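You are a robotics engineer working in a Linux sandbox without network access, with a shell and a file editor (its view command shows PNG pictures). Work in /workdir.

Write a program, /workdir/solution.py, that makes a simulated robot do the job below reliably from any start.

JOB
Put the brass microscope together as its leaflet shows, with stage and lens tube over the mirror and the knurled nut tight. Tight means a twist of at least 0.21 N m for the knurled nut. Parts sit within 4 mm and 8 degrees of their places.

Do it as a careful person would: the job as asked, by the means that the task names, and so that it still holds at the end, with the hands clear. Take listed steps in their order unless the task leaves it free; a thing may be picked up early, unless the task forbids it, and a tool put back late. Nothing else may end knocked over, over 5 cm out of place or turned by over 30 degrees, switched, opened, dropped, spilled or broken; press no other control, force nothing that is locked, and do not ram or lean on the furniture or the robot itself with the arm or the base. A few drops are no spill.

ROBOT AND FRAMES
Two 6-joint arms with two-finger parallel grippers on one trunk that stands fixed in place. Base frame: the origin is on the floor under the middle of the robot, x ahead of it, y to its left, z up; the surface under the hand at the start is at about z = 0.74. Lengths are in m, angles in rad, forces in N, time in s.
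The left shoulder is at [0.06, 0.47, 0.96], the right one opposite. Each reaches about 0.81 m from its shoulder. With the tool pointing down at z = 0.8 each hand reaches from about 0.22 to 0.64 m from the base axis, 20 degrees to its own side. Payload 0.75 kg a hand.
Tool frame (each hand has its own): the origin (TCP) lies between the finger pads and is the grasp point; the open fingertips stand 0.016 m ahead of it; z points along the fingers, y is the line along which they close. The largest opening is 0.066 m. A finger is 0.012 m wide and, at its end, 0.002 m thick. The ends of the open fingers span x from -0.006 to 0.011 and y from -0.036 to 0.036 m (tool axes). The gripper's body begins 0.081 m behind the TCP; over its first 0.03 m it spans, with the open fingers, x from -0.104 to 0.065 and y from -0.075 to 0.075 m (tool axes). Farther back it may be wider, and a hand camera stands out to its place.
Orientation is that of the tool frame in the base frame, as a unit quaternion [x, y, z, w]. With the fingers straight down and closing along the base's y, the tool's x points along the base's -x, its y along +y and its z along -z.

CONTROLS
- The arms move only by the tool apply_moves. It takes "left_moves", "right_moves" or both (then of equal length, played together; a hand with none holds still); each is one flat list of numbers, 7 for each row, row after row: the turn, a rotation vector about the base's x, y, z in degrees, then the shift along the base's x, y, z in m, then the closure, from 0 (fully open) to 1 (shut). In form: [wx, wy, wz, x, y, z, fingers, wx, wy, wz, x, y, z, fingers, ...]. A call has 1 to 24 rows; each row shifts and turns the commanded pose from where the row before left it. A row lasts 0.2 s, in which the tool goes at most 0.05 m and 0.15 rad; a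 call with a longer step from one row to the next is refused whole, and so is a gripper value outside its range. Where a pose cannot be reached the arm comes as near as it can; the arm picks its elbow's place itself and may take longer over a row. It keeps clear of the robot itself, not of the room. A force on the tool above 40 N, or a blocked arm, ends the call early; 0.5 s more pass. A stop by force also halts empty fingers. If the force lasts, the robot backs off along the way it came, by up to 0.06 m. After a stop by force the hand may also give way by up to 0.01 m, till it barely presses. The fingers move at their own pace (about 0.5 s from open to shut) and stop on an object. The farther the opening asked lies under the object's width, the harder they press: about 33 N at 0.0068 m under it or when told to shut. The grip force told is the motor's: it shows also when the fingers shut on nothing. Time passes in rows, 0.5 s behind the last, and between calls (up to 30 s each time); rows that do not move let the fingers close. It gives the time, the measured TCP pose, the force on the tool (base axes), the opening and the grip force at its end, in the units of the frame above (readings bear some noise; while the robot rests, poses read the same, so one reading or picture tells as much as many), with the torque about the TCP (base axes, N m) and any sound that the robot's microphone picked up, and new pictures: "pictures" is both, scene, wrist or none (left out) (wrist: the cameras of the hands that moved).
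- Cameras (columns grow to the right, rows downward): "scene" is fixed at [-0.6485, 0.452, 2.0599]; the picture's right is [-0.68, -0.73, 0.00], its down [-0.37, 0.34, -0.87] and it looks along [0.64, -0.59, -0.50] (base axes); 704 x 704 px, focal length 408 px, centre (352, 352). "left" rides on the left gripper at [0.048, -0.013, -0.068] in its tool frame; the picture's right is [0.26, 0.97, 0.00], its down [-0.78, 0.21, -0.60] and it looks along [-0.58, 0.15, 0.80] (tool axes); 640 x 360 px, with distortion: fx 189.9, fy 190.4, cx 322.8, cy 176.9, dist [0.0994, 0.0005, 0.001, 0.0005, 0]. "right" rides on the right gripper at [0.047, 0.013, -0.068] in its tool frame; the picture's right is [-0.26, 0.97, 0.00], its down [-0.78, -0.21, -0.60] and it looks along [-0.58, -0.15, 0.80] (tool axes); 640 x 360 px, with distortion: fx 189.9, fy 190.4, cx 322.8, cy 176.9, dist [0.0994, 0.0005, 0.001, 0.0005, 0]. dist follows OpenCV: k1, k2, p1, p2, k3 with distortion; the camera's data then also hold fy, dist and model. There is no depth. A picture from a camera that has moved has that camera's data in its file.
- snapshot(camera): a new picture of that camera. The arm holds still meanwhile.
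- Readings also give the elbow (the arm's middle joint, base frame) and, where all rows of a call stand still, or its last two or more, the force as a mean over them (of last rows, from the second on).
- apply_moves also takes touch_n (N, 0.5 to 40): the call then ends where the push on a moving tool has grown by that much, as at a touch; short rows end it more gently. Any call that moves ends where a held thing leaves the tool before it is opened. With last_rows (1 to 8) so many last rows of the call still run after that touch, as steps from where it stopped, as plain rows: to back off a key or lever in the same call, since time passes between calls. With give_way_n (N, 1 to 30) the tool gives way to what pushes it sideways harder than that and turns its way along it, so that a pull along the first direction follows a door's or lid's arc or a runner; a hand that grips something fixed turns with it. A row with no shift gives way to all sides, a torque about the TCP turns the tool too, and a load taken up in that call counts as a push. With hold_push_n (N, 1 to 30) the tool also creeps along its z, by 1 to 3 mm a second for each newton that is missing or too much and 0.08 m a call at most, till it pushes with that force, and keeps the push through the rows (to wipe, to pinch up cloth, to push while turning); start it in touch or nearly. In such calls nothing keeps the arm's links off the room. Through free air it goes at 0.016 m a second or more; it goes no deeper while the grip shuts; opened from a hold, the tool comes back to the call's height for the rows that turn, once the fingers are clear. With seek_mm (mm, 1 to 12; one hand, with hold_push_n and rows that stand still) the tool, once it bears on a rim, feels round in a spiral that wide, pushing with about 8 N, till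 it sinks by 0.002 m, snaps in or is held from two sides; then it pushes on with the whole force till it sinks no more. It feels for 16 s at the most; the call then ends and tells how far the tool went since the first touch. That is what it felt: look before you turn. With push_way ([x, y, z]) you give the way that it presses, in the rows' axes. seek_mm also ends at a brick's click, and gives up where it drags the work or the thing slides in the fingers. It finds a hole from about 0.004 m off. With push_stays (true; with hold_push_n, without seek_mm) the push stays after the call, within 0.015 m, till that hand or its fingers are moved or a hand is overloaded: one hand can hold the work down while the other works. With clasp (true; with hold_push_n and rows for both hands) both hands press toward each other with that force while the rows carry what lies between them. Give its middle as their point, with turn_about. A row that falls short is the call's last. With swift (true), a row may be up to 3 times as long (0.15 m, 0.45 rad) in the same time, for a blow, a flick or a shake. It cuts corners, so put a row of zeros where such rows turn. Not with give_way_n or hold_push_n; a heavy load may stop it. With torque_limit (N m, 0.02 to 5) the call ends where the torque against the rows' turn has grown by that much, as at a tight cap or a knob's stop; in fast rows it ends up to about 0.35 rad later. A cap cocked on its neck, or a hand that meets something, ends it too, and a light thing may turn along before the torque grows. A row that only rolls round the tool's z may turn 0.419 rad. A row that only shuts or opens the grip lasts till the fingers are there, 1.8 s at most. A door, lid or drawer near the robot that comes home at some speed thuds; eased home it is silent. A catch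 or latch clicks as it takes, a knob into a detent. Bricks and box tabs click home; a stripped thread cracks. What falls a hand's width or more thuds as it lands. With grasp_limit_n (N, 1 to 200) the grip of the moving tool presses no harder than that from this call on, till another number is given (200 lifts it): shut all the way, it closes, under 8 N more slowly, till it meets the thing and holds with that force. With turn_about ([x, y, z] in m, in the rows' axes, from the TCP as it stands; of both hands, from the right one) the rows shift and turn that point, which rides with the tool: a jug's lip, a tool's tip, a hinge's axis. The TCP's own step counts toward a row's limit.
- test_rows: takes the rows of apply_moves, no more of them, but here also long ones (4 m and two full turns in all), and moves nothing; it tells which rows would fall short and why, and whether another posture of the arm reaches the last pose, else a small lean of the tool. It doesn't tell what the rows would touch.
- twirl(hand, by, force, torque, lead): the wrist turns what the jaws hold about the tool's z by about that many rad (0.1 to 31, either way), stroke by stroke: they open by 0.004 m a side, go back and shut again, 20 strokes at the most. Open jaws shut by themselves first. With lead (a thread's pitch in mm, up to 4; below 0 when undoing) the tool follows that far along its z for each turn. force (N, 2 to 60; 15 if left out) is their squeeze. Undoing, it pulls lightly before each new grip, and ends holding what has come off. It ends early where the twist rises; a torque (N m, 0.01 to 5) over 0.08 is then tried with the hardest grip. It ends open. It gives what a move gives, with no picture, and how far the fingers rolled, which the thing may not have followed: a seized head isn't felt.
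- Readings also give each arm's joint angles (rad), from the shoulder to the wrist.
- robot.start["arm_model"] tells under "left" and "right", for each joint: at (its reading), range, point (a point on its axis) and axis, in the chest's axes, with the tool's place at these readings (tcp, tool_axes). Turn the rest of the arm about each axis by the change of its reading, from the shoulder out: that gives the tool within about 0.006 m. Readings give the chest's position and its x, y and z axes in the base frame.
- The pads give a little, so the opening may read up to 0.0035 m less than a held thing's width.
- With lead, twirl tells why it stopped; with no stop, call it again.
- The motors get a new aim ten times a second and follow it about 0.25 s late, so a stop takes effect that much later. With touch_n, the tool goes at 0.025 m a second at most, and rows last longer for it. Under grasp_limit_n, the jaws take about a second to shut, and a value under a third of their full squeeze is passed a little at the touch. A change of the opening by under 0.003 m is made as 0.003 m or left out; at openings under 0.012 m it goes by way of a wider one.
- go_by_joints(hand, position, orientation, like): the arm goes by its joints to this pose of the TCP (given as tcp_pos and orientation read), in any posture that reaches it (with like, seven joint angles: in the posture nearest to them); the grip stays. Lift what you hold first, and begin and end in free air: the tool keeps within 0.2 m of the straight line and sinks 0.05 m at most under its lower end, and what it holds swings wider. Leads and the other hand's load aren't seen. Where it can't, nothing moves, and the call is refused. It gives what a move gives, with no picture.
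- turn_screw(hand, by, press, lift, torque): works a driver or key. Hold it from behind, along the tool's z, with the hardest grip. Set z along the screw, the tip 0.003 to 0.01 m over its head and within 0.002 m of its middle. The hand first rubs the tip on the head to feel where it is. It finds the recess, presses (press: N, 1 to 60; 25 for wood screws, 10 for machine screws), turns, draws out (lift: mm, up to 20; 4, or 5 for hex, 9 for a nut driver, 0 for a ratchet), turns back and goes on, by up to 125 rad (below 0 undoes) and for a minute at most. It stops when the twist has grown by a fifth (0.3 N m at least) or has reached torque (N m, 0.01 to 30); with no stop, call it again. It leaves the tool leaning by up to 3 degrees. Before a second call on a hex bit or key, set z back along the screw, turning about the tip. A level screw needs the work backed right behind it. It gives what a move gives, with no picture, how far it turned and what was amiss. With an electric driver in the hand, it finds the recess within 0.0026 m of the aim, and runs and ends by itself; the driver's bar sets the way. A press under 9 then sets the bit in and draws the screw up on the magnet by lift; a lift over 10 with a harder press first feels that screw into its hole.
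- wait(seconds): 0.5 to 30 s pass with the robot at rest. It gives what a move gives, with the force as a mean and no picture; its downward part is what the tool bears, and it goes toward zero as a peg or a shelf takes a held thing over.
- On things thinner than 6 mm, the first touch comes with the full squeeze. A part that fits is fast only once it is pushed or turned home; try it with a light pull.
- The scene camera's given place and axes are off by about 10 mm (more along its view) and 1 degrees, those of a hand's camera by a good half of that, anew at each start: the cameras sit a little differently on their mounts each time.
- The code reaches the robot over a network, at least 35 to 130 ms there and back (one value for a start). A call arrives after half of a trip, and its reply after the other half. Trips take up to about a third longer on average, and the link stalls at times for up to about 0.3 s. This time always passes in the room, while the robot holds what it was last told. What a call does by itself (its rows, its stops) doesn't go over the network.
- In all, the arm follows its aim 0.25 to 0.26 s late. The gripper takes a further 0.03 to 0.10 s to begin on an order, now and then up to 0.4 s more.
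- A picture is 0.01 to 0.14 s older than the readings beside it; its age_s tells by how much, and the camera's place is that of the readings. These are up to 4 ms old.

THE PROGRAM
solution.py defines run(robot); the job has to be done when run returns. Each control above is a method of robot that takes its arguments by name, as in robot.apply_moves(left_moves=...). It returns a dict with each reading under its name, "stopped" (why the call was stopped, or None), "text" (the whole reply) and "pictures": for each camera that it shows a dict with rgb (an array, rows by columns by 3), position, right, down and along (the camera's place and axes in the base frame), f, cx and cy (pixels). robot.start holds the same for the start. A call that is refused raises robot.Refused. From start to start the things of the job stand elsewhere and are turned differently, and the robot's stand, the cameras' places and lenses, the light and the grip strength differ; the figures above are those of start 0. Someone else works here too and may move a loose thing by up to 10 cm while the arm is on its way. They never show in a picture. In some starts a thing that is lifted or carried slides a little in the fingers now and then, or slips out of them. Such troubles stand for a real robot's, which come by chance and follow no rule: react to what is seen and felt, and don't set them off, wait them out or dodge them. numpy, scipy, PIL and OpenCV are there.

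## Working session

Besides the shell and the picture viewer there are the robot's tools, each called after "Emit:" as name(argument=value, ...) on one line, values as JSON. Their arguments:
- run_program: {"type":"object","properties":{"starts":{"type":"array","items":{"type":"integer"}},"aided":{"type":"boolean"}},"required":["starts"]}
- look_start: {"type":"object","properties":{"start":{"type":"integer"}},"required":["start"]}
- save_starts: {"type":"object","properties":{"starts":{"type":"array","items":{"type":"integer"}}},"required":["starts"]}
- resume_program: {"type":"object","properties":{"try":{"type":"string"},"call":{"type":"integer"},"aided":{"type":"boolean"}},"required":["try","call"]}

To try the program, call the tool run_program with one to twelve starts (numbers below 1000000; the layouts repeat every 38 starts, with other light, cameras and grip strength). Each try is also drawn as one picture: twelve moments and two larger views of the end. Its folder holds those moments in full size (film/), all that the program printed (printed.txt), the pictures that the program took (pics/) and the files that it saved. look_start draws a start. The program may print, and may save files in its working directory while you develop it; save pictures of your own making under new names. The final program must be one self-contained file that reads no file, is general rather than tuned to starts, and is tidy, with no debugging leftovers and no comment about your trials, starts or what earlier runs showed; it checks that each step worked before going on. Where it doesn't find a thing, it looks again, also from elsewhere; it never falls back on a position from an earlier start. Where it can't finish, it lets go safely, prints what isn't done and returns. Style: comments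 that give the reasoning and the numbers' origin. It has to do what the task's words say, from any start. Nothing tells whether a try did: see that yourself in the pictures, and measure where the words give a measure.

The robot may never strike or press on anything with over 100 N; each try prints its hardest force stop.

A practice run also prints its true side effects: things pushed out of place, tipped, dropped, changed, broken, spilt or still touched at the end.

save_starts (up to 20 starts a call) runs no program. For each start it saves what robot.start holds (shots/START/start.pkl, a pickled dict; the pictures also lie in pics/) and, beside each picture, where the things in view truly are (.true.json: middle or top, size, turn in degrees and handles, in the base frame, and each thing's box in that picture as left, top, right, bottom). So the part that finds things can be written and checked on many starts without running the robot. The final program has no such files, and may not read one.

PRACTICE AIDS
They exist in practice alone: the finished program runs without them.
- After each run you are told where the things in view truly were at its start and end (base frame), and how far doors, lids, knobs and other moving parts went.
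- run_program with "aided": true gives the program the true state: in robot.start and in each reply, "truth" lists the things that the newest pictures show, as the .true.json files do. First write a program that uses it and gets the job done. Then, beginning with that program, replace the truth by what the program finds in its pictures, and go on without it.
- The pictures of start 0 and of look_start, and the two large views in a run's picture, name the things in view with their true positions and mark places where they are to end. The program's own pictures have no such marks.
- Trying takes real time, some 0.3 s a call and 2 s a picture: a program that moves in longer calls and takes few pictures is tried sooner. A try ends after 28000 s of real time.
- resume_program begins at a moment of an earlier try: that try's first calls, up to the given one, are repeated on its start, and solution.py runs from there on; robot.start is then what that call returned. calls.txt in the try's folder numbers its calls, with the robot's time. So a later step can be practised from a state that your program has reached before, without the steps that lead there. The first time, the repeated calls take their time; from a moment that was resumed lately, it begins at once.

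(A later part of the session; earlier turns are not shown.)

```bash
cd /workdir; cat src/a_math.py src/b_solid.py src/c_view.py
```

```text
import functools

import cv2
import numpy as np
from scipy import ndimage
from scipy.spatial import ConvexHull
from scipy.spatial.transform import Rotation

MM = 1e-3
DEG = np.pi / 180
UP = np.array([0.0, 0.0, 1.0])


# ------------------------------------------------------------------ poses
# A pose is a 4 x 4 matrix. A small change of a pose is six numbers in the
# pose's own frame: a rotation vector, then a shift.

def rot(x=0.0, y=0.0, z=0.0):
    return cv2.Rodrigues(np.array([x, y, z], float))[0]


def rotvec(matrix):
    return Rotation.from_matrix(matrix[..., :3, :3]).as_rotvec()


def pose(turn=None, at=(0, 0, 0)):
    out = np.eye(4)
    if turn is not None:
        out[:3, :3] = turn
    out[:3, 3] = at
    return out


def shift(x=0.0, y=0.0, z=0.0):
    return pose(at=(x, y, z))


def inv(p):
    return pose(p[:3, :3].T, -p[:3, :3].T @ p[:3, 3])


def apply(p, points):
    return np.asarray(points) @ p[:3, :3].T + p[:3, 3]


def changed(p, change):
    return p @ pose(rot(*change[:3]), change[3:])


def change_from(a, b):
    step = inv(a) @ b
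    return np.r_[rotvec(step), step[:3, 3]]


def difference(a, b):
    """The turn and the shift that take pose a to pose b, along the room's axes."""
    return np.concatenate([rotvec(b[..., :3, :3] @ a[..., :3, :3].swapaxes(-1, -2)), (b - a)[..., :3, 3]], -1)


def moved(p, by):
    return pose(rot(*by[:3]) @ p[:3, :3], p[:3, 3] + by[3:])


def raised(p, height):
    return shift(z=height) @ p


def straight(start, goal, stride=15 * MM, turn=6 * DEG):
    """Poses on the straight way from one pose to another, both included."""
    whole = difference(start, goal)
    count = 2 + int(max(norm(whole[3:]) / stride, norm(whole[:3]) / turn))
    return np.array([moved(start, whole * part) for part in np.linspace(0, 1, count)])


def carry_change(p):
    """The matrix that takes a change in frame a to frame b, for p = a as seen from b."""
    turn = p[:3, :3]
    return np.block([[turn, np.zeros((3, 3))], [np.cross(p[:3, 3], turn.T).T, turn]])


def spread(turn, move):
    """Covariance of a pose from standard deviations, each one number or three."""
    return np.diag(np.r_[np.broadcast_to(turn, 3), np.broadcast_to(move, 3)] ** 2)


def heading(p):
    return np.arctan2(p[1, 0], p[0, 0])


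def wrap(angle):
    return (angle + np.pi) % (2 * np.pi) - np.pi


def norm(v):
    return np.linalg.norm(v, axis=-1)


# ------------------------------------------------------------------ solids
WOOD, BRASS, BLACK, STEEL, RED, SHADE, ANY = range(7)


class Hull:
    """A convex shape: its planes, and its edges with the normals of the two faces at each."""

    def __init__(self, points):
        self.points = np.asarray(points, float)
        hull = ConvexHull(self.points)
        self.planes = hull.equations[np.unique(hull.equations.round(6), axis=0, return_index=True)[1]]
        face, side = np.nonzero(hull.neighbors > np.arange(len(hull.neighbors))[:, None])
        normals = np.stack([hull.equations[face, :3], hull.equations[hull.neighbors[face, side], :3]], 1)
        bend = (normals[:, 0] * normals[:, 1]).sum(1)
        real = bend < 1 - 1e-7
        self.ends = np.c_[hull.simplices[face, (side + 1) % 3], hull.simplices[face, (side + 2) % 3]][real]
        self.normals = normals[real]
        self.sharp = bend[real] < np.cos(35 * DEG)
        self.triangles = self.points[hull.simplices]

    def contains(self, points):
        return (points @ self.planes[:, :3].T + self.planes[:, 3]).max(-1) < 1e-6

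    def skin(self, spacing):
        """Points all over the surface."""
        points = []
        for a, b, c in self.triangles:
            n = int(max(norm(a - b), norm(b - c), norm(c - a)) / spacing) + 1
            i, j = np.nonzero(np.add.outer(np.arange(n + 1), np.arange(n + 1)) <= n)
            points.append(a + np.outer(i / n, b - a) + np.outer(j / n, c - a))
        return np.vstack(points)

    def span(self, origin, rays, margin=0.0):
        """Where each ray enters and leaves the shape, and the normals there."""
        slope = rays @ self.planes[:, :3].T
        slope[np.abs(slope) < 1e-9] = 1e-9
        t = (margin - self.planes[:, :3] @ origin - self.planes[:, 3]) / slope
        enter, leave = np.where(slope < 0, t, -np.inf), np.where(slope > 0, t, np.inf)
        return enter.max(1), leave.min(1), self.planes[enter.argmax(1), :3], self.planes[leave.argmin(1), :3]


class Solid:
    """A convex piece of one material, with a convex hole if it has one. Points are in mm."""

    def __init__(self, stuff, points, hole=None):
        self.stuff = stuff
        self.hull = Hull(np.asarray(points) * MM)
        self.hole = None if hole is None else Hull(np.asarray(hole) * MM)
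        self.middle = (self.hull.points.min(0) + self.hull.points.max(0)) / 2
        self.radius = norm(self.hull.points - self.middle).max()

    def contains(self, points):
        return self.hull.contains(points) & ~(self.hole.contains(points) if self.hole else np.False_)

    def cast(self, origin, rays):
        """For the unit rays that hit: their numbers, the distance, the normal and the material."""
        towards = self.middle - origin
        near = np.nonzero(towards @ towards - (rays @ towards) ** 2 < self.radius ** 2)[0]
        enter, leave, normal, _ = self.hull.span(origin, rays[near])
        stuff = np.full(len(near), self.stuff)
        if self.hole is not None:
            first, last, _, wall = self.hole.span(origin, rays[near], 1e-5)
            inside = (first < enter) & (last > enter)
            enter = np.where(inside, last, enter)
            normal[inside], stuff[inside] = -wall[inside], SHADE
        hit = (enter < leave) & (enter > 0)
        return near[hit], enter[hit], normal[hit], stuff[hit]


class Body:
    """Solids that move as one, for keeping clear of things. Holes count as filled."""

    def __init__(self, solids):
        self.planes = np.vstack([solid.hull.planes for solid in solids])
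        self.firsts = np.cumsum([0] + [len(solid.hull.planes) for solid in solids[:-1]])
        self.corners = np.vstack([solid.hull.points for solid in solids])
        self.middle = (self.corners.min(0) + self.corners.max(0)) / 2
        self.radius = norm(self.corners - self.middle).max()

    def distance(self, points, place=np.eye(4)):
        """At least how far each point lies outside, with the body at this place."""
        planes = self.planes @ inv(place)
        return np.maximum.reduceat(planes[:, :3] @ points.T + planes[:, 3:], self.firsts).min(0)


def box(x, y, z):
    return np.array([(a, b, c) for a in x for b in y for c in z], float)


def slab(x, y, height, top, bottom, corner):
    """A box on the table with rounded edges; the last three numbers are their radii."""
    steps = np.linspace(0, np.pi / 2, 4)
    points = []
    for radius, level, way in ((top, height - top, 1), (bottom, bottom, -1)):
        for rise in steps:
            bend = corner * np.cos(rise) + 0.01
            for angle in steps:
                dx, dy = radius * (1 - np.cos(rise)) + bend * (1 - np.array([np.cos(angle), np.sin(angle)]))
                points.append(box((x[0] + dx, x[1] - dx), (y[0] + dy, y[1] - dy), [level + way * radius * np.sin(rise)]))
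    return np.vstack(points)


def lathe(*profile, x=0.0):
    """A round shape about an upright axis at x, from (diameter, height) pairs."""
    angle = np.arange(24) * np.pi / 12
    # 0.503: a polygon of 24 sides with the circle's mean radius.
    return np.vstack([np.c_[x + 0.503 * d * np.cos(angle), 0.503 * d * np.sin(angle), np.full(24, z)]
                      for d, z in profile])


def drum(diameter, low, high, x=0.0):
    return lathe((diameter, low), (diameter, high), x=x)


def square(side, low, high):
    return box((-side / 2, side / 2), (-side / 2, side / 2), (low, high))


def cast(things, rays):
    """What the camera's rays meet first among things, a list of (solids, pose in the camera)."""
    depth = np.full(len(rays), np.inf)
    normal = np.zeros((len(rays), 3))
    stuff = np.full(len(rays), WOOD)
    owner = np.full(len(rays), -1)
    for number, (solids, place) in enumerate(things):
        origin, local = inv(place)[:3, 3], rays @ place[:3, :3]
        for solid in solids:
            which, far, facing, material = solid.cast(origin, local)
            first = far < depth[which]
            which = which[first]
            depth[which], stuff[which], owner[which] = far[first], material[first], number
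            normal[which] = facing[first] @ place[:3, :3].T
    return depth, normal, stuff, owner


# ------------------------------------------------------------------ pictures
# How each material looks beside the table's wood, measured in pictures of the kit. All are logarithms:
# the brightness and its spread; the yellowness, its change with the brightness, and its spread; the
# redness and its spread.
LOOKS = np.float32([
    (-0.15, 0.35, 0.06, -0.28, 0.11, 0.005, 0.018),   # WOOD
    (-0.59, 0.45, 0.94, -0.40, 0.27, -0.106, 0.055),  # BRASS
    (-1.13, 0.38, -0.22, -0.31, 0.14, 0.044, 0.030),  # BLACK
    (-0.43, 0.55, -0.03, -0.35, 0.30, 0.018, 0.030),  # STEEL
    (-0.71, 0.32, 0.33, -0.59, 0.16, 0.242, 0.065),   # RED
    (-1.65, 0.55, 0.75, 0.60, 0.50, 0.050, 0.110),    # SHADE: the inside of a hole
    (-0.50, 1.00, -0.10, 0.00, 0.60, 0.020, 0.100),   # ANY
])


class View:
    """One picture of a hand camera, with its lens model."""

    def __init__(self, picture):
        self.rgb = picture["rgb"]
        self.focal = np.array([picture["f"], picture.get("fy", picture["f"])])
        self.centre = np.array([picture["cx"], picture["cy"]]) - 0.2
        self.dist = np.asarray(picture.get("dist", np.zeros(5)), float)
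        self.size = np.array(self.rgb.shape[1::-1])
        self.hidden = np.zeros(self.rgb.shape[:2], np.uint8)
        self.wood = np.float32(self.wood_colour())
        red, green, blue = cv2.split(self.rgb / self.wood)
        self.shades = cv2.merge([(red + green + blue) / 3, red - blue])
        self.likeness = self.likeness_of(*(cv2.GaussianBlur(each, (0, 0), 0.7) + 0.08 for each in (red, green, blue)))

    def wood_colour(self):
        """The table is the commonest light orange colour in the picture."""
        rgb = self.rgb[::4, ::4].reshape(-1, 3).astype(np.float32) + 1
        warmth = np.log(rgb[:, 0] / rgb[:, 2])
        wood = (warmth > 0.3) & (warmth < 0.95) & (rgb[:, 1] > 70) & (rgb[:, 1] > 0.68 * rgb[:, 0])
        return np.median(rgb[wood], 0) if wood.sum() > 200 else np.array([190.0, 150.0, 105.0])

    @staticmethod
    def likeness_of(red, green, blue):
        """For each material, how much likelier each pixel's colour is for it than for the average one."""
        bright, yellow = np.log((red + green + blue) / 3), np.log(red / blue)
        redness = np.log(red / green) - 0.35 * yellow
        level, level_sd, tint, slope, tint_sd, hue, hue_sd = LOOKS.T[..., None, None]
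        odd = (((bright - level) / level_sd) ** 2 + ((yellow - tint - slope * (bright - level)) / tint_sd) ** 2
               + ((redness - hue) / hue_sd) ** 2)
        chance = (1 + odd / 8) ** -5 / (level_sd * tint_sd * hue_sd)  # with long tails, for glints and shadows
        return chance / chance.mean(0)

    def project(self, points):
        k1, k2, p1, p2, k3 = self.dist
        x, y = (points[..., i] / np.maximum(points[..., 2], 1e-3) for i in (0, 1))
        r2 = np.minimum(x * x + y * y, 9.0)
        grow = 1 + r2 * (k1 + r2 * (k2 + r2 * k3))
        bent = np.stack([x * grow + 2 * p1 * x * y + p2 * (r2 + 2 * x * x),
                         y * grow + 2 * p2 * x * y + p1 * (r2 + 2 * y * y)], -1)
        return bent * self.focal + self.centre

    def rays(self, pixels):
        flat = (np.asarray(pixels, float) - self.centre) / self.focal
        guess = np.c_[flat / np.sqrt(1 + self.dist[0] * (flat ** 2).sum(1, keepdims=True)), np.ones(len(flat))]
        for _ in range(5):
            slope = 1 + 2.5 * self.dist[0] * (guess[:, :2] ** 2).sum(1, keepdims=True)
            guess[:, :2] += (pixels - self.project(guess)) / self.focal / slope
        return guess / norm(guess)[:, None]

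    def inside(self, pixels, margin=2):
        return ((pixels > margin) & (pixels < self.size - 1 - margin)).all(-1)

    def spots(self, pixels):
        """The nearest pixels' rows and columns."""
        spot = np.clip(np.rint(pixels), 0, self.size - 1).astype(int)
        return spot[..., 1], spot[..., 0]

    def free(self, pixels):
        """Whether these pixels lie in the picture and clear of the fingers."""
        return self.inside(pixels) & (self.hidden[self.spots(pixels)] == 0)

    def sample(self, pixels):
        pixels = np.ascontiguousarray(pixels, np.float32)
        return cv2.remap(self.shades, pixels, None, cv2.INTER_CUBIC, borderMode=cv2.BORDER_REPLICATE)

    def cover(self, solids, place):
        """The mask of the pixels that these solids cover."""
        mask = np.zeros_like(self.hidden)
        for solid in solids:
            ends = apply(place, solid.hull.points)[solid.hull.ends]
            along = np.linspace(0, 1, 6)[:, None, None]
            points = (ends[:, 0] * along + ends[:, 1] * (1 - along)).reshape(-1, 3)
            points = points[points[:, 2] > 2 * MM]
            if len(points) > 2:
                # Straight lines bend in the picture, so take the outline before the lens.
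                ring = cv2.convexHull(np.float32(points[:, :2] / points[:, 2:]))[:, 0]
                ring = np.linspace(ring, np.roll(ring, -1, 0), 16, axis=1).reshape(-1, 2)
                outline = self.project(np.c_[np.clip(ring, -20, 20), np.ones(len(ring))])
                cv2.fillPoly(mask, [np.rint(outline).astype(np.int32)], 1)
        return mask


class Outline:
    """Points on those edges of a model that should show in a view, about `spacing` pixels apart."""

    def __init__(self, view, solids, place, others=(), on_table=None, spacing=2.0):
        eye = inv(place)[:3, 3]
        starts, ends = [], []
        for solid in solids:
            for is_hole, hull in enumerate((solid.hull, solid.hole)):
                if hull is not None:
                    a, b = hull.points[hull.ends[:, 0]], hull.points[hull.ends[:, 1]]
                    front = np.einsum("ijk,ik->ij", hull.normals, eye - a) > 0
                    shows = hull.sharp if is_hole else (front[:, 0] != front[:, 1]) | (front.all(1) & hull.sharp)
                    starts.append(a[shows])
                    ends.append(b[shows])
        starts, ends = np.vstack(starts), np.vstack(ends)
        # Fine steps along every edge first, then thinned to an even spacing in the picture.
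        count = np.ceil(norm(ends - starts) / (0.6 * MM)).astype(int)
        edge = np.repeat(np.arange(len(count)), count)
        part = (np.arange(len(edge)) - (np.cumsum(count) - count)[edge] + 0.5) / count[edge]
        step = (ends - starts)[edge] / count[edge, None]
        points = starts[edge] + (ends - starts)[edge] * part[:, None]
        seen = apply(place, points)
        pixels = view.project(seen)
        tangent = view.project(apply(place, points + step)) - pixels
        shown = (seen[:, 2] > 10 * MM) & view.inside(pixels) & (norm(tangent) > 1e-3)
        keep = np.nonzero(np.diff(np.cumsum(norm(tangent) * shown) // spacing, prepend=0) > 0)[0]
        self.whole = len(keep)
        keep = keep[view.free(pixels[keep])]
        pixels, tangent = pixels[keep], tangent[keep] / norm(tangent[keep])[:, None]
        across = np.c_[-tangent[:, 1], tangent[:, 0]]
        # One ray at the edge tells whether it is in sight, one to each side what meets there.
        rays = view.rays(np.vstack([pixels, pixels - across, pixels + across]))
        depth, normal, stuff, owner = (a.reshape(3, len(keep), *a.shape[1:])
                                       for a in cast([(solids, place), *others], rays))
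        stuff[(owner < 0) & ~on_table(rays).reshape(3, -1)] = ANY
        far = norm(seen[keep])
        clear = (depth[0] > far - 0.7 * MM) & ~((owner[1:] > 0) & (depth[1:] < far - 2 * MM)).any(0)
        with np.errstate(invalid="ignore"):
            jump = np.abs(depth[1] - depth[2]) > 4 * MM + 0.03 * far
        crease = ((normal[1] * normal[2]).sum(1) < 0.8) | jump
        differs = stuff[1] != stuff[2]
        good = clear & (differs | crease) & (owner[1:] == 0).any(0)
        self.points, self.pixels, self.across = points[keep][good], pixels[good], across[good]
        self.stuff = stuff[1:, good]
        # An edge within one material often doesn't show at all.
        self.weight = np.where(differs[good], 1.0, 0.4)

    def __len__(self):
        return len(self.points)

    def slopes(self, view, place):
        """How far each point moves across its edge (pixels) for a change of the pose."""
        moves = np.concatenate([np.cross(np.eye(3)[:, None], self.points), np.tile(np.eye(3)[:, None], (1, len(self), 1))])
        moved = view.project(apply(place, self.points + 1e-5 * moves)) - self.pixels
        return (moved * self.across).sum(-1).T / 1e-5

    def find_edges(self, view, reach, most=5):
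        """The best edges in the picture across each point: their offsets, and 0..1 for how well they match."""
        offsets = np.arange(-reach - 3, reach + 3.1, 0.5)
        line = self.pixels[:, None] + offsets[:, None] * self.across[:, None]
        along = self.across[:, None, ::-1] * (1, -1)
        shades = sum(view.sample(line + side * along) for side in (-0.8, 0, 0.8)) / 3
        slope = ndimage.gaussian_filter1d(shades, 1.2, axis=1, order=1) * 2
        strength = np.hypot(slope[..., 0], 1.5 * slope[..., 1])
        faint = 0.02 + 0.045 * shades[..., 0]  # about what grain and the wood's figure give
        before, after = np.roll(strength, 1, 1), np.roll(strength, -1, 1)
        peak = (strength > before) & (strength >= after) & (np.abs(offsets) <= reach) & view.free(line)
        match = peak * strength ** 2 / (strength ** 2 + faint ** 2)
        for stuff, samples in zip(self.stuff, (4, -4)):
            # Two pixels to each side the colour should be that of the material there.
            likeness = np.roll(view.likeness[(stuff[:, None], *view.spots(line))], samples, 1)
            match = match * np.where(stuff[:, None] == ANY, 1, np.minimum(1, 2.5 * likeness + 0.15))
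        exact = offsets + 0.25 * (after - before) / np.maximum(2 * strength - before - after, 1e-9)
        best = np.argsort(-match, 1)[:, :most]
        match = np.take_along_axis(match, best, 1)
        return np.where(match > 0, np.take_along_axis(exact, best, 1), 0), match


class Fit:
    """A model's pose in a camera from the edges in the picture, searched round a guess.

    `information` is what the picture alone tells about the pose, `score` the
    share of the outline that lies on matching edges."""
    STRAY = 0.06  # the weight of "this edge isn't there"

    def __init__(self, view, solids, guess, covariance, others, on_table, rounds=3):
        self.place, self.score, self.count = guess, 0.0, 0
        self.information = np.zeros((6, 6))
        prior = np.linalg.inv(covariance)
        for number in range(rounds):
            outline = Outline(view, solids, self.place, others, on_table)
            if len(outline) < 12:
                self.score = 0.0
                return
            slopes = outline.slopes(view, self.place)
            doubt = np.sqrt(np.einsum("ij,jk,ik->i", slopes, covariance, slopes))
            reach = int(np.clip(2.5 * np.percentile(doubt, 80) + 2, 4, 30 if number == 0 else 8 // number))
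            self.offsets, self.match = outline.find_edges(view, reach)
            self.slopes, self.outline = slopes, outline
            # The model's own error, in pixels; it counts when the thing is near.
            self.blur = 0.2 * MM * norm(slopes[:, 3:])[:, None]
            # Errors of the model repeat along an edge: at most about 60 points count as independent.
            self.share = outline.weight / max(2.0, outline.weight.sum() / 60)
            pull = change_from(self.place, guess)
            starts = self.search(covariance, reach) if number == 0 else [np.zeros(6)]
            widths = (2.0, 1.4, 1.0, 0.7) if number == 0 else (1.0, 0.7, 0.5, 0.5)
            step = max((self.climb(start, widths, prior, pull) for start in starts), key=lambda c: c[0])[1]
            self.place = changed(self.place, step)
        self.miss = self.offsets - (slopes @ step)[:, None]
        belief = self.belief(self.miss, 0.5).sum(1)
        self.information = (slopes.T * (belief * self.share / (0.5 ** 2 + self.blur[:, 0] ** 2))) @ slopes
        self.hits = (np.minimum(2 * self.match, 1) * np.exp(-0.5 * self.miss ** 2 / (0.9 ** 2 + 3 * self.blur ** 2))).max(1)
        self.score = np.average(self.hits, weights=outline.weight ** 2)
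        self.count = len(outline)
        self.step = change_from(guess, self.place)
        self.pull = (self.information + prior) @ self.step
        self.surprise = self.step @ prior @ self.step

    def near(self, miss, width):
        return self.match * np.exp(-0.5 * miss ** 2 / (width ** 2 + self.blur ** 2))

    def belief(self, miss, width):
        near = self.near(miss, width)
        return near / (near.sum(1, keepdims=True) + self.STRAY)

    def search(self, covariance, reach):
        """Try many poses from the guess's spread, and return a few good ones that differ."""
        grid = np.arange(-reach - 1, reach + 1.1, 0.5)
        width = max(1.2, reach / 10)
        near = (self.match[..., None] * np.exp(-0.5 * ((self.offsets[..., None] - grid) / width) ** 2)).sum(1)
        gain = np.log1p(near / self.STRAY) * self.share[:, None]
        gain[:, [0, -1]] = 0
        draws = np.random.default_rng(0).normal(size=(2000, 6)) * 1.2
        steps = draws @ np.linalg.cholesky(covariance).T
        moves = steps @ self.slopes.T
        cells = np.clip(np.rint((moves - grid[0]) * 2), 0, len(grid) - 1).astype(int)
        value = gain[np.arange(len(gain)), cells].sum(1) - 0.5 * (draws ** 2).sum(1)
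        starts = [np.zeros(6)]
        for _ in range(4):
            best = value.argmax()
            starts.append(steps[best])
            value[np.abs(moves - moves[best]).mean(1) < width] = -np.inf
        return starts

    def climb(self, step, widths, prior, pull):
        for width in np.repeat(widths, 2):
            belief = self.belief(self.offsets - (self.slopes @ step)[:, None], width)
            weighted = self.slopes.T * self.share / (width ** 2 + self.blur[:, 0] ** 2)
            step = np.linalg.solve((weighted * belief.sum(1)) @ self.slopes + prior,
                                   weighted @ (belief * self.offsets).sum(1) + prior @ pull)
        miss = self.offsets - (self.slopes @ step)[:, None]
        near = self.near(miss, widths[-1]).sum(1)
        return self.share @ np.log1p(near / self.STRAY) - 0.5 * (step - pull) @ prior @ (step - pull), step
```

```bash
cd /workdir; cat src/d_parts.py src/e_arm.py src/f_belief.py
```

```text
# ------------------------------------------------------------------ the kit
# All sizes are in mm and were measured in pictures of the parts. A part's frame
# is the one it has in the microscope: z up, x from the post towards the mirror,
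# the origin at its lowest level.
TABLE = 0.74
OPTICAL_AXIS = 60.0  # from the post


class Hold:
    """A way to pinch a part: the point between the pads, `depth` behind the fingertips, and the opening there.

    sides: the headings that the tool's x may have in the part's frame. A hold that
    isn't firm will do for moving the part about, but not for fitting it."""

    def __init__(self, pinch, depth, width, sides=(0,), firm=True):
        self.pinch, self.depth, self.width = np.multiply(pinch, MM), depth * MM, width * MM
        self.sides, self.firm = np.multiply(sides, DEG), firm


class Part:
    """A thing's shape, the ways to hold it and its place in the microscope.

    seat: where its origin ends in the foot's frame. base: the part that takes it.
    travel: how far it goes down to the seat from where it may first touch, and
    from where it fits snugly."""

    def __init__(self, solids, holds=(), seat=(0, 0, 0), base="foot", travel=(0, 0), round=False):
        self.solids, self.body, self.holds, self.round = solids, Body(solids), holds, round
        self.seat, self.base = pose(at=np.multiply(seat, MM)), base
        self.travel, self.snug = np.multiply(travel, MM)
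        points = np.vstack([solid.hull.skin(4 * MM) for solid in solids])
        self.points = points[np.unique(np.rint(points / (5 * MM)), axis=0, return_index=True)[1]]
        self.height = points[:, 2].max()
        # For finding it in pictures: points inside, with their materials, and points close round it.
        points = np.random.default_rng(0).uniform(points.min(0) - 9 * MM, points.max(0) + 9 * MM, (20000, 3))
        stuff = self.stuff_at(points)
        solid = np.isin(stuff, (BRASS, BLACK, STEEL, RED))
        self.inside, self.stuff = points[solid][:120], stuff[solid][:120]
        self.around = points[np.abs(self.body.distance(points) - 7 * MM) < 2 * MM][:200]
        self.outward = self.around - self.points[norm(self.around[:, None] - self.points).argmin(1)]
        self.colour = max((BRASS, BLACK, RED), key=list(self.stuff).count)
        self.rests = self.ways_to_rest(points[solid].mean(0))

    def stuff_at(self, points):
        return np.max([np.where(solid.contains(points), solid.stuff, -1) for solid in self.solids], 0)

    def ways_to_rest(self, centre):
        """Its poses on the table: upright first, then on every other side that has the centre of mass over it."""
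        hull, rests = Hull(self.body.corners), [shift(z=TABLE)]
        for plane in hull.planes[np.argsort(-hull.planes @ np.r_[centre, 1])]:
            up = -plane[:3]
            alike = [abs(rest[2, 2] - up[2]) < 0.2 if self.round else rest[2, :3] @ up > 0.9 for rest in rests]
            if hull.contains(centre + up * (plane @ np.r_[centre, 1])) and not any(alike):
                turn = rot(y=-np.arccos(np.clip(up[2], -1, 1))) @ rot(z=-np.arctan2(up[1], up[0]))
                rests.append(pose(turn, (0, 0, TABLE - plane[3])))
        return rests


def on_swivel(points):
    """The mirror's disc leans by 40 degrees about an axis 32.6 mm above the peg's end."""
    return points @ rot(y=40 * DEG).T + (0, 0, 32.6)


PARTS = {
    "foot": Part([
        Solid(BLACK, slab((-24.1, 22.7), (-49.7, 49.7), 16.9, 4.2, 8, 5.3)),
        *[Solid(BLACK, slab((12.7, 110.3), y, 18.9, 8, 8.8, 5.9)) for y in ((27.2, 50), (-50, -27.2))],
        Solid(BLACK, box((51.2, 68.8), (-30, 30), (0, 4.8))),
        Solid(BRASS, drum(17.8, 4.8, 19.5, OPTICAL_AXIS), drum(6.8, 5.8, 19.5, OPTICAL_AXIS)),
        Solid(BRASS, drum(35.8, 18.9, 20.8)),
        Solid(BRASS, drum(23, 20.8, 60.1)),
        Solid(BRASS, drum(33.5, 60.1, 63.4)),
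        Solid(STEEL, np.vstack([square(11.9, 63.4, 130.7), square(7.5, 131.2, 132.6)])),
        Solid(STEEL, lathe((7.5, 132.6), (7.5, 147.7), (5.9, 148.5))),
    ], [Hold((0, 0, 78), 10, 11.9, (0, 90, 180, 270))]),
    "block": Part([
        Solid(RED, box((-85, 85), (-30, 30), (0, 33.5))),
        *[Solid(SHADE, drum(d, 32.5, 33.6, x)) for d, x in ((10, 56), (19.8, 0), (24.9, -55))],
    ]),
    "mirror": Part([
        Solid(BRASS, drum(6.5, 0, 14)),
        Solid(BRASS, box((-5.7, 5.7), (-19.3, 19.3), (14, 15.6))),
        *[Solid(BRASS, box((-5.7, 5.7), (side * 17.3, side * 19.3), (15.6, 38.4))) for side in (1, -1)],
        Solid(BRASS, on_swivel(drum(33, -2, 2))),
        Solid(ANY, on_swivel(drum(30, 0, 2.2))),
    ], [Hold((0, 0, 30), 11, 38.5, (0, 180))], seat=(OPTICAL_AXIS, 0, 6), travel=(13.5, 13.5)),
    "stage": Part([
        Solid(BLACK, square(25.5, 0, 17.9), square(12.3, 0, 17.9)),
        Solid(BLACK, box((12.75, 24.1), (-13, 13), (0, 4.4))),
        Solid(BLACK, box((24.1, 92), (-35, 35), (0, 4.5)), drum(15.3, 0, 4.5, OPTICAL_AXIS)),
        *[Solid(STEEL, box((35.4, 74.1), (side * 21.6, side * 26.5), (4.5, 5.6))) for side in (1, -1)],
    ], [Hold((0, 0, 14), 7.5, 25.5, (90, 270)), Hold((1, 0, 11), 9, 25.5, (0, 180), firm=False),
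        Hold((0, 0, 15), 6.5, 36, (45, 135, 225, 315), firm=False)], seat=(0, 0, 63.7), travel=(84.8, 67.5)),
    "column": Part([
        Solid(BRASS, drum(24.8, 0, 34.3), drum(17.2, 0, 34.3)),
    ], [Hold((0, 0, 20), 11, 24.8)], seat=(0, 0, 81.7), travel=(66.8, 49.5), round=True),
    "arm": Part([
        Solid(BRASS, square(25.5, 0, 17.7), square(12.3, 0, 17.7)),
        Solid(BRASS, box((12.75, 44.5), (-6.6, 6.6), (2.6, 14.9))),
        Solid(BRASS, drum(33.8, 0, 24, OPTICAL_AXIS), drum(23.9, 0, 24, OPTICAL_AXIS)),
    ], [Hold((1, 0, 11), 9, 25.5, (0, 180)),
        Hold((OPTICAL_AXIS, 0, 14), 10, 33.8, (0, 25, 50, 130, 155, 180, 205, 230, 310, 335), firm=False)],
        seat=(0, 0, 115.8), travel=(32.7, 15.4)),
    # The nut's seat is where it meets the thread.
    "nut": Part([
        Solid(BRASS, drum(29.6, 4.3, 15), drum(7.9, 4.3, 15)),
        Solid(BRASS, drum(16, 0, 4.3), drum(7.9, 0, 4.3)),
    ], [Hold((0, 0, 11), 6.5, 29.6)], seat=(0, 0, 141), travel=(7.5, 7.5), round=True),
    "tube": Part([
        Solid(STEEL, drum(12.2, 0, 16.1)),
        Solid(BRASS, lathe((16.7, 16.1), (23.4, 19.9), (23.4, 56.4))),
        Solid(BLACK, drum(33, 56.4, 60.8)),
        Solid(BRASS, drum(23.4, 60.8, 111), drum(18.8, 81, 111)),
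    ], [Hold((0, 0, 90), 12, 23.4)], seat=(OPTICAL_AXIS, 0, 83.4), base="arm", travel=(56.4, 36.5), round=True),
    "eyepiece": Part([
        Solid(STEEL, drum(17.6, 0, 20.6)),
        Solid(BLACK, drum(26.3, 20.6, 32.3)),
        Solid(STEEL, drum(9.9, 31.3, 32.4)),
    ], [Hold((0, 0, 27), 8, 26.3)], seat=(OPTICAL_AXIS, 0, 173.8), base="tube", travel=(20.6, 20.6), round=True),
}
PEG_HOLE = shift(56 * MM, 0, 20 * MM)  # where the mirror stands in the block
THREAD = 7.3 * MM  # how far the nut is screwed down
ORDER = ("mirror", "stage", "column", "arm", "nut", "tube", "eyepiece")  # the leaflet's


# ------------------------------------------------------------------ the robot
SIDES = ("left", "right")
FULL_GAP = 66 * MM
FINGERTIP = np.array([2.0, 0, 15.5]) * MM  # the middle between the fingers' ends, in the tool frame


def mount(side):
    """The hand camera in the tool frame, as it is meant to sit."""
    s = 1 if side == "left" else -1
    axes = [[0.2564 * s, -0.7757, -0.5766], [0.9666, 0.206 * s, 0.1527 * s], [0, -0.5965, 0.8026]]
    return pose(Rotation.from_matrix(axes).as_matrix(), (0.0475, -0.0127 * s, -0.068))


@functools.lru_cache
def fingers(gap_mm):
    """Both fingers' blades, then their roots, in the tool frame; measured in the hand's pictures."""
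    blade = np.vstack([box((-1.9, 8.2), (0, 1.8), [15.2]), box((-16.9, 17.5), (3, 17), [-28])])
    root = np.vstack([box((-17.4, 18), (2.5, 18), [-26]), box([40], (4, 26), [-50]), box((-24, 40), (4, 26), [-72])])
    return [Solid(BLACK, (piece + (0, gap_mm / 2, 0)) * (1, side, 1)) for piece in (blade, root) for side in (1, -1)]


@functools.lru_cache
def jaws(gap_mm):
    return Body(fingers(gap_mm))


# The fingers' rail, the camera, the bracket at the back and the wrist in the tool frame, measured in
# the other hand's pictures; then the forearm as seen from the wrist.
PALM = Body([Solid(BLACK, box((-29, 29), (-76, 76), (-114, -78))),
             Solid(BLACK, box((27, 67), (-30, 30), (-102, -66))),
             Solid(BLACK, np.vstack([box((-106, -27), (-38, 38), [-101]), box((-128, -27), (-38, 38), (-160, -130))])),
             Solid(BLACK, box((-45, 45), (-45, 45), (-240, -111)))])
FOREARM = Body([Solid(BLACK, box((-300, 0), (-45, 45), (-45, 45)))])


def about(axis, angle):
    """Turns about x, y or z (0, 1, 2) by each of these angles."""
    i, j = (axis + 1) % 3, (axis + 2) % 3
    out = np.zeros(np.shape(angle) + (4, 4)) + np.eye(4)
    out[..., i, i] = out[..., j, j] = np.cos(angle)
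    out[..., j, i], out[..., i, j] = np.sin(angle), -np.sin(angle)
    return out


class Arm:
    """The six joints that move, with the lengths and ranges of the robot's arm_model."""
    AXES = (2, 1, 1, 0, 1, 0)
    UPPER, FOREARM, HAND = np.array([0.06, 0, 0.3]), 0.3, 0.19975
    LINKS = (np.eye(4), pose(rot(y=-np.pi / 2), UPPER), shift(FOREARM), np.eye(4), np.eye(4),
             pose(rot(y=np.pi / 2), (HAND, 0, 0)))
    STOPS = np.array([[-3.04, -1.8, 0.33, -3.04, -1.8, -3.04], [3.04, 1.21, 3.09, 3.04, 2.19, 3.04]])
    # For planning: clear of the stops, of a stretched elbow and of a straight wrist.
    LOW = np.array([-2.9, -1.7, 0.55, -2.9, 0.3, -2.95])
    HIGH = np.array([2.9, 1.17, 2.9, 2.9, 2.1, 2.95])

    def __init__(self, side):
        s = -1 if side == "left" else 1
        self.signs = np.array([s, 1, 1, s, 1, s])
        self.shoulder = np.array([0.06, -0.47 * s, 0.96])

    def frames(self, joints):
        """Each joint's frame, and last the tool's."""
        frames = [pose(at=self.shoulder)]
        for number, (axis, link) in enumerate(zip(self.AXES, self.LINKS)):
            frames.append(frames[-1] @ about(axis, self.signs[number] * joints[..., number]) @ link)
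        return frames

    def tool(self, joints):
        return self.frames(joints)[-1]

    def slopes(self, joints):
        """The change of the tool's pose for each joint's turn."""
        *frames, tool = self.frames(joints)
        return np.array([carry_change(inv(tool) @ frame)[:, axis] for frame, axis in zip(frames, self.AXES)]).T * self.signs

    def joints(self, tool):
        """The joints for one tool pose or many; a pose out of reach gives a stretched elbow."""
        wrist = tool[..., :3, 3] - self.HAND * tool[..., :3, 2] - self.shoulder
        upper, crank = norm(self.UPPER), np.arctan2(self.UPPER[0], self.UPPER[2])
        bend = np.arccos(np.clip((norm(wrist) ** 2 - upper ** 2 - self.FOREARM ** 2) / (2 * upper * self.FOREARM), -1, 1))
        swing = np.arctan2(wrist[..., 1], wrist[..., 0])
        lift = (np.arctan2(norm(wrist[..., :2]), wrist[..., 2]) - crank
                - np.arctan2(self.FOREARM * np.sin(bend), upper + self.FOREARM * np.cos(bend)))
        rest = about(1, np.pi / 2 - lift - bend - crank) @ about(2, -swing) @ tool @ about(1, -np.pi / 2)
        return self.signs * np.stack([swing, lift, bend + crank, np.arctan2(rest[..., 1, 0], -rest[..., 2, 0]),
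                                      np.arccos(np.clip(rest[..., 0, 0], -1, 1)),
                                      np.arctan2(rest[..., 0, 1], rest[..., 0, 2])], -1)

    def within_reach(self, tools):
        return self.tool(np.clip(self.joints(tools), *self.STOPS))

    def lifted(self, joints, heights):
        """The joints with the tool raised by each height, and drawn in where it would get out of reach."""
        tools = np.array([raised(self.tool(joints), height) for height in heights])
        wrists = tools[:, :3, 3] - self.HAND * tools[:, :3, 2] - self.shoulder
        reach = np.sqrt(max(0.57, norm(wrists[0])) ** 2 - wrists[:, 2:] ** 2)
        tools[:, :2, 3] -= wrists[:, :2] * np.maximum(0, 1 - reach / norm(wrists[:, :2])[:, None])
        return np.clip(self.joints(tools), np.minimum(self.LOW, joints), np.maximum(self.HIGH, joints))

    def room(self, joints):
        """The least angle left to any joint; below zero the pose is out of reach."""
        return np.minimum(joints - self.LOW, self.HIGH - joints).min(-1)


ARMS = {side: Arm(side) for side in SIDES}


# ------------------------------------------------------------------ belief
# The tool truly lies some degrees and millimetres from where the motors read it.
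# Nearly all of that is a fixed offset in each joint and in the camera's mount;
# what is left (the "slack") changes as the posture does.
JOINT_DOUBT = np.array([1.1, 0.7, 0.8, 2.5, 1.8, 2.2]) * DEG
MOUNT_DOUBT = spread(0.5 * DEG, np.array([3.5, 3.5, 8]) * MM)
SLACK = spread(0.22 * DEG, 1.0 * MM)
SLACK_MEMORY = 2.0  # rad of joint travel


class Belief:
    """Where everything is, as one extended Kalman filter.

    Each frame hangs on a parent: the room (None), an arm, a tool or the foot. So
    a picture of any known thing also corrects the arm that took it."""

    def __init__(self):
        self.parent, self.local, self.slot = {}, {}, {}
        self.covariance = np.zeros((0, 0))
        self.read, self.offset = {}, {}
        for side in SIDES:
            self.offset[side] = np.zeros(6)
            self.reserve(side + " arm", np.diag(JOINT_DOUBT ** 2))
            self.add(side, side + " arm", np.eye(4), SLACK)
            self.add(side + " camera", side, mount(side), MOUNT_DOUBT)

    def reserve(self, name, covariance):
        if name not in self.slot:
            self.slot[name] = slice(len(self.covariance), len(self.covariance) + 6)
            self.covariance = np.pad(self.covariance, (0, 6))
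        slot = self.slot[name]
        self.covariance[slot] = self.covariance[:, slot] = 0
        self.covariance[slot, slot] = covariance

    def add(self, name, parent, local, covariance):
        self.parent[name], self.local[name] = parent, local
        self.reserve(name, covariance)

    def forget(self, name):
        self.parent.pop(name, None)

    def things(self):
        return [name for name in PARTS if name in self.parent]

    def loosen(self, name, covariance):
        # How a round part is turned about its axis neither shows nor matters.
        counts = [1, 1, not (name in PARTS and PARTS[name].round), 1, 1, 1]
        self.covariance[self.slot[name], self.slot[name]] += covariance * np.outer(counts, counts)

    def set_joints(self, side, joints):
        kept = np.exp(-norm(joints - self.read.get(side, joints)) / SLACK_MEMORY)
        self.read[side] = joints
        self.local[side] = changed(np.eye(4), kept * change_from(np.eye(4), self.local[side]))
        self.covariance[self.slot[side]] *= kept
        self.covariance[:, self.slot[side]] *= kept
        self.loosen(side, (1 - kept ** 2) * SLACK)

    def locate(self, name):
        """A frame's pose in the room, and how it changes with the filter's state."""
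        slope = np.zeros((6, len(self.covariance)))
        if name is None:
            return np.eye(4), slope
        if name not in self.parent:
            side = name.split()[0]
            joints = self.read[side] + self.offset[side]
            slope[:, self.slot[name]] = ARMS[side].slopes(joints)
            return ARMS[side].tool(joints), slope
        place, slope = self.locate(self.parent[name])
        slope = carry_change(inv(self.local[name])) @ slope
        slope[:, self.slot[name]] += np.eye(6)
        return place @ self.local[name], slope

    def place(self, name):
        if name is None:
            return np.eye(4)
        if name not in self.parent:
            side = name.split()[0]
            return ARMS[side].tool(self.read[side] + self.offset[side])
        return self.place(self.parent[name]) @ self.local[name]

    def between(self, frame, name):
        """The pose of `name` in `frame`, and how it changes with the state."""
        (a, a_slope), (b, b_slope) = self.locate(frame), self.locate(name)
        return inv(a) @ b, b_slope - carry_change(inv(b) @ a) @ a_slope

    def doubt(self, frame, name):
        slope = self.between(frame, name)[1]
        return slope @ self.covariance @ slope.T

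    def hang(self, name, parent):
        """From now on the thing moves with this parent."""
        self.local[name], slope = self.between(parent, name)
        self.parent[name] = parent
        change = np.eye(len(self.covariance))
        change[self.slot[name]] = slope
        self.covariance = change @ self.covariance @ change.T

    def measure(self, frame, name, information, pull, noise=np.zeros((6, 6))):
        """Take in a measurement of `name` in `frame`; pull is the information times its difference from the belief."""
        slope = self.between(frame, name)[1]
        across = self.covariance @ slope.T
        gain = across @ np.linalg.inv(np.eye(6) + information @ (slope @ across + noise))
        self.covariance -= gain @ information @ across.T
        self.covariance = (self.covariance + self.covariance.T) / 2
        step = gain @ pull
        for side in SIDES:
            self.offset[side] = self.offset[side] + step[self.slot[side + " arm"]]
        for each in self.parent:
            self.local[each] = changed(self.local[each], step[self.slot[each]])

    def know(self, frame, name, local, turn, move):
        """Take in that `name` has this pose in `frame`, to within these deviations; what is unknown is infinite."""
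        information = np.diag(1 / np.diag(spread(turn, move)))
        self.measure(frame, name, information, information @ change_from(self.between(frame, name)[0], local))
```

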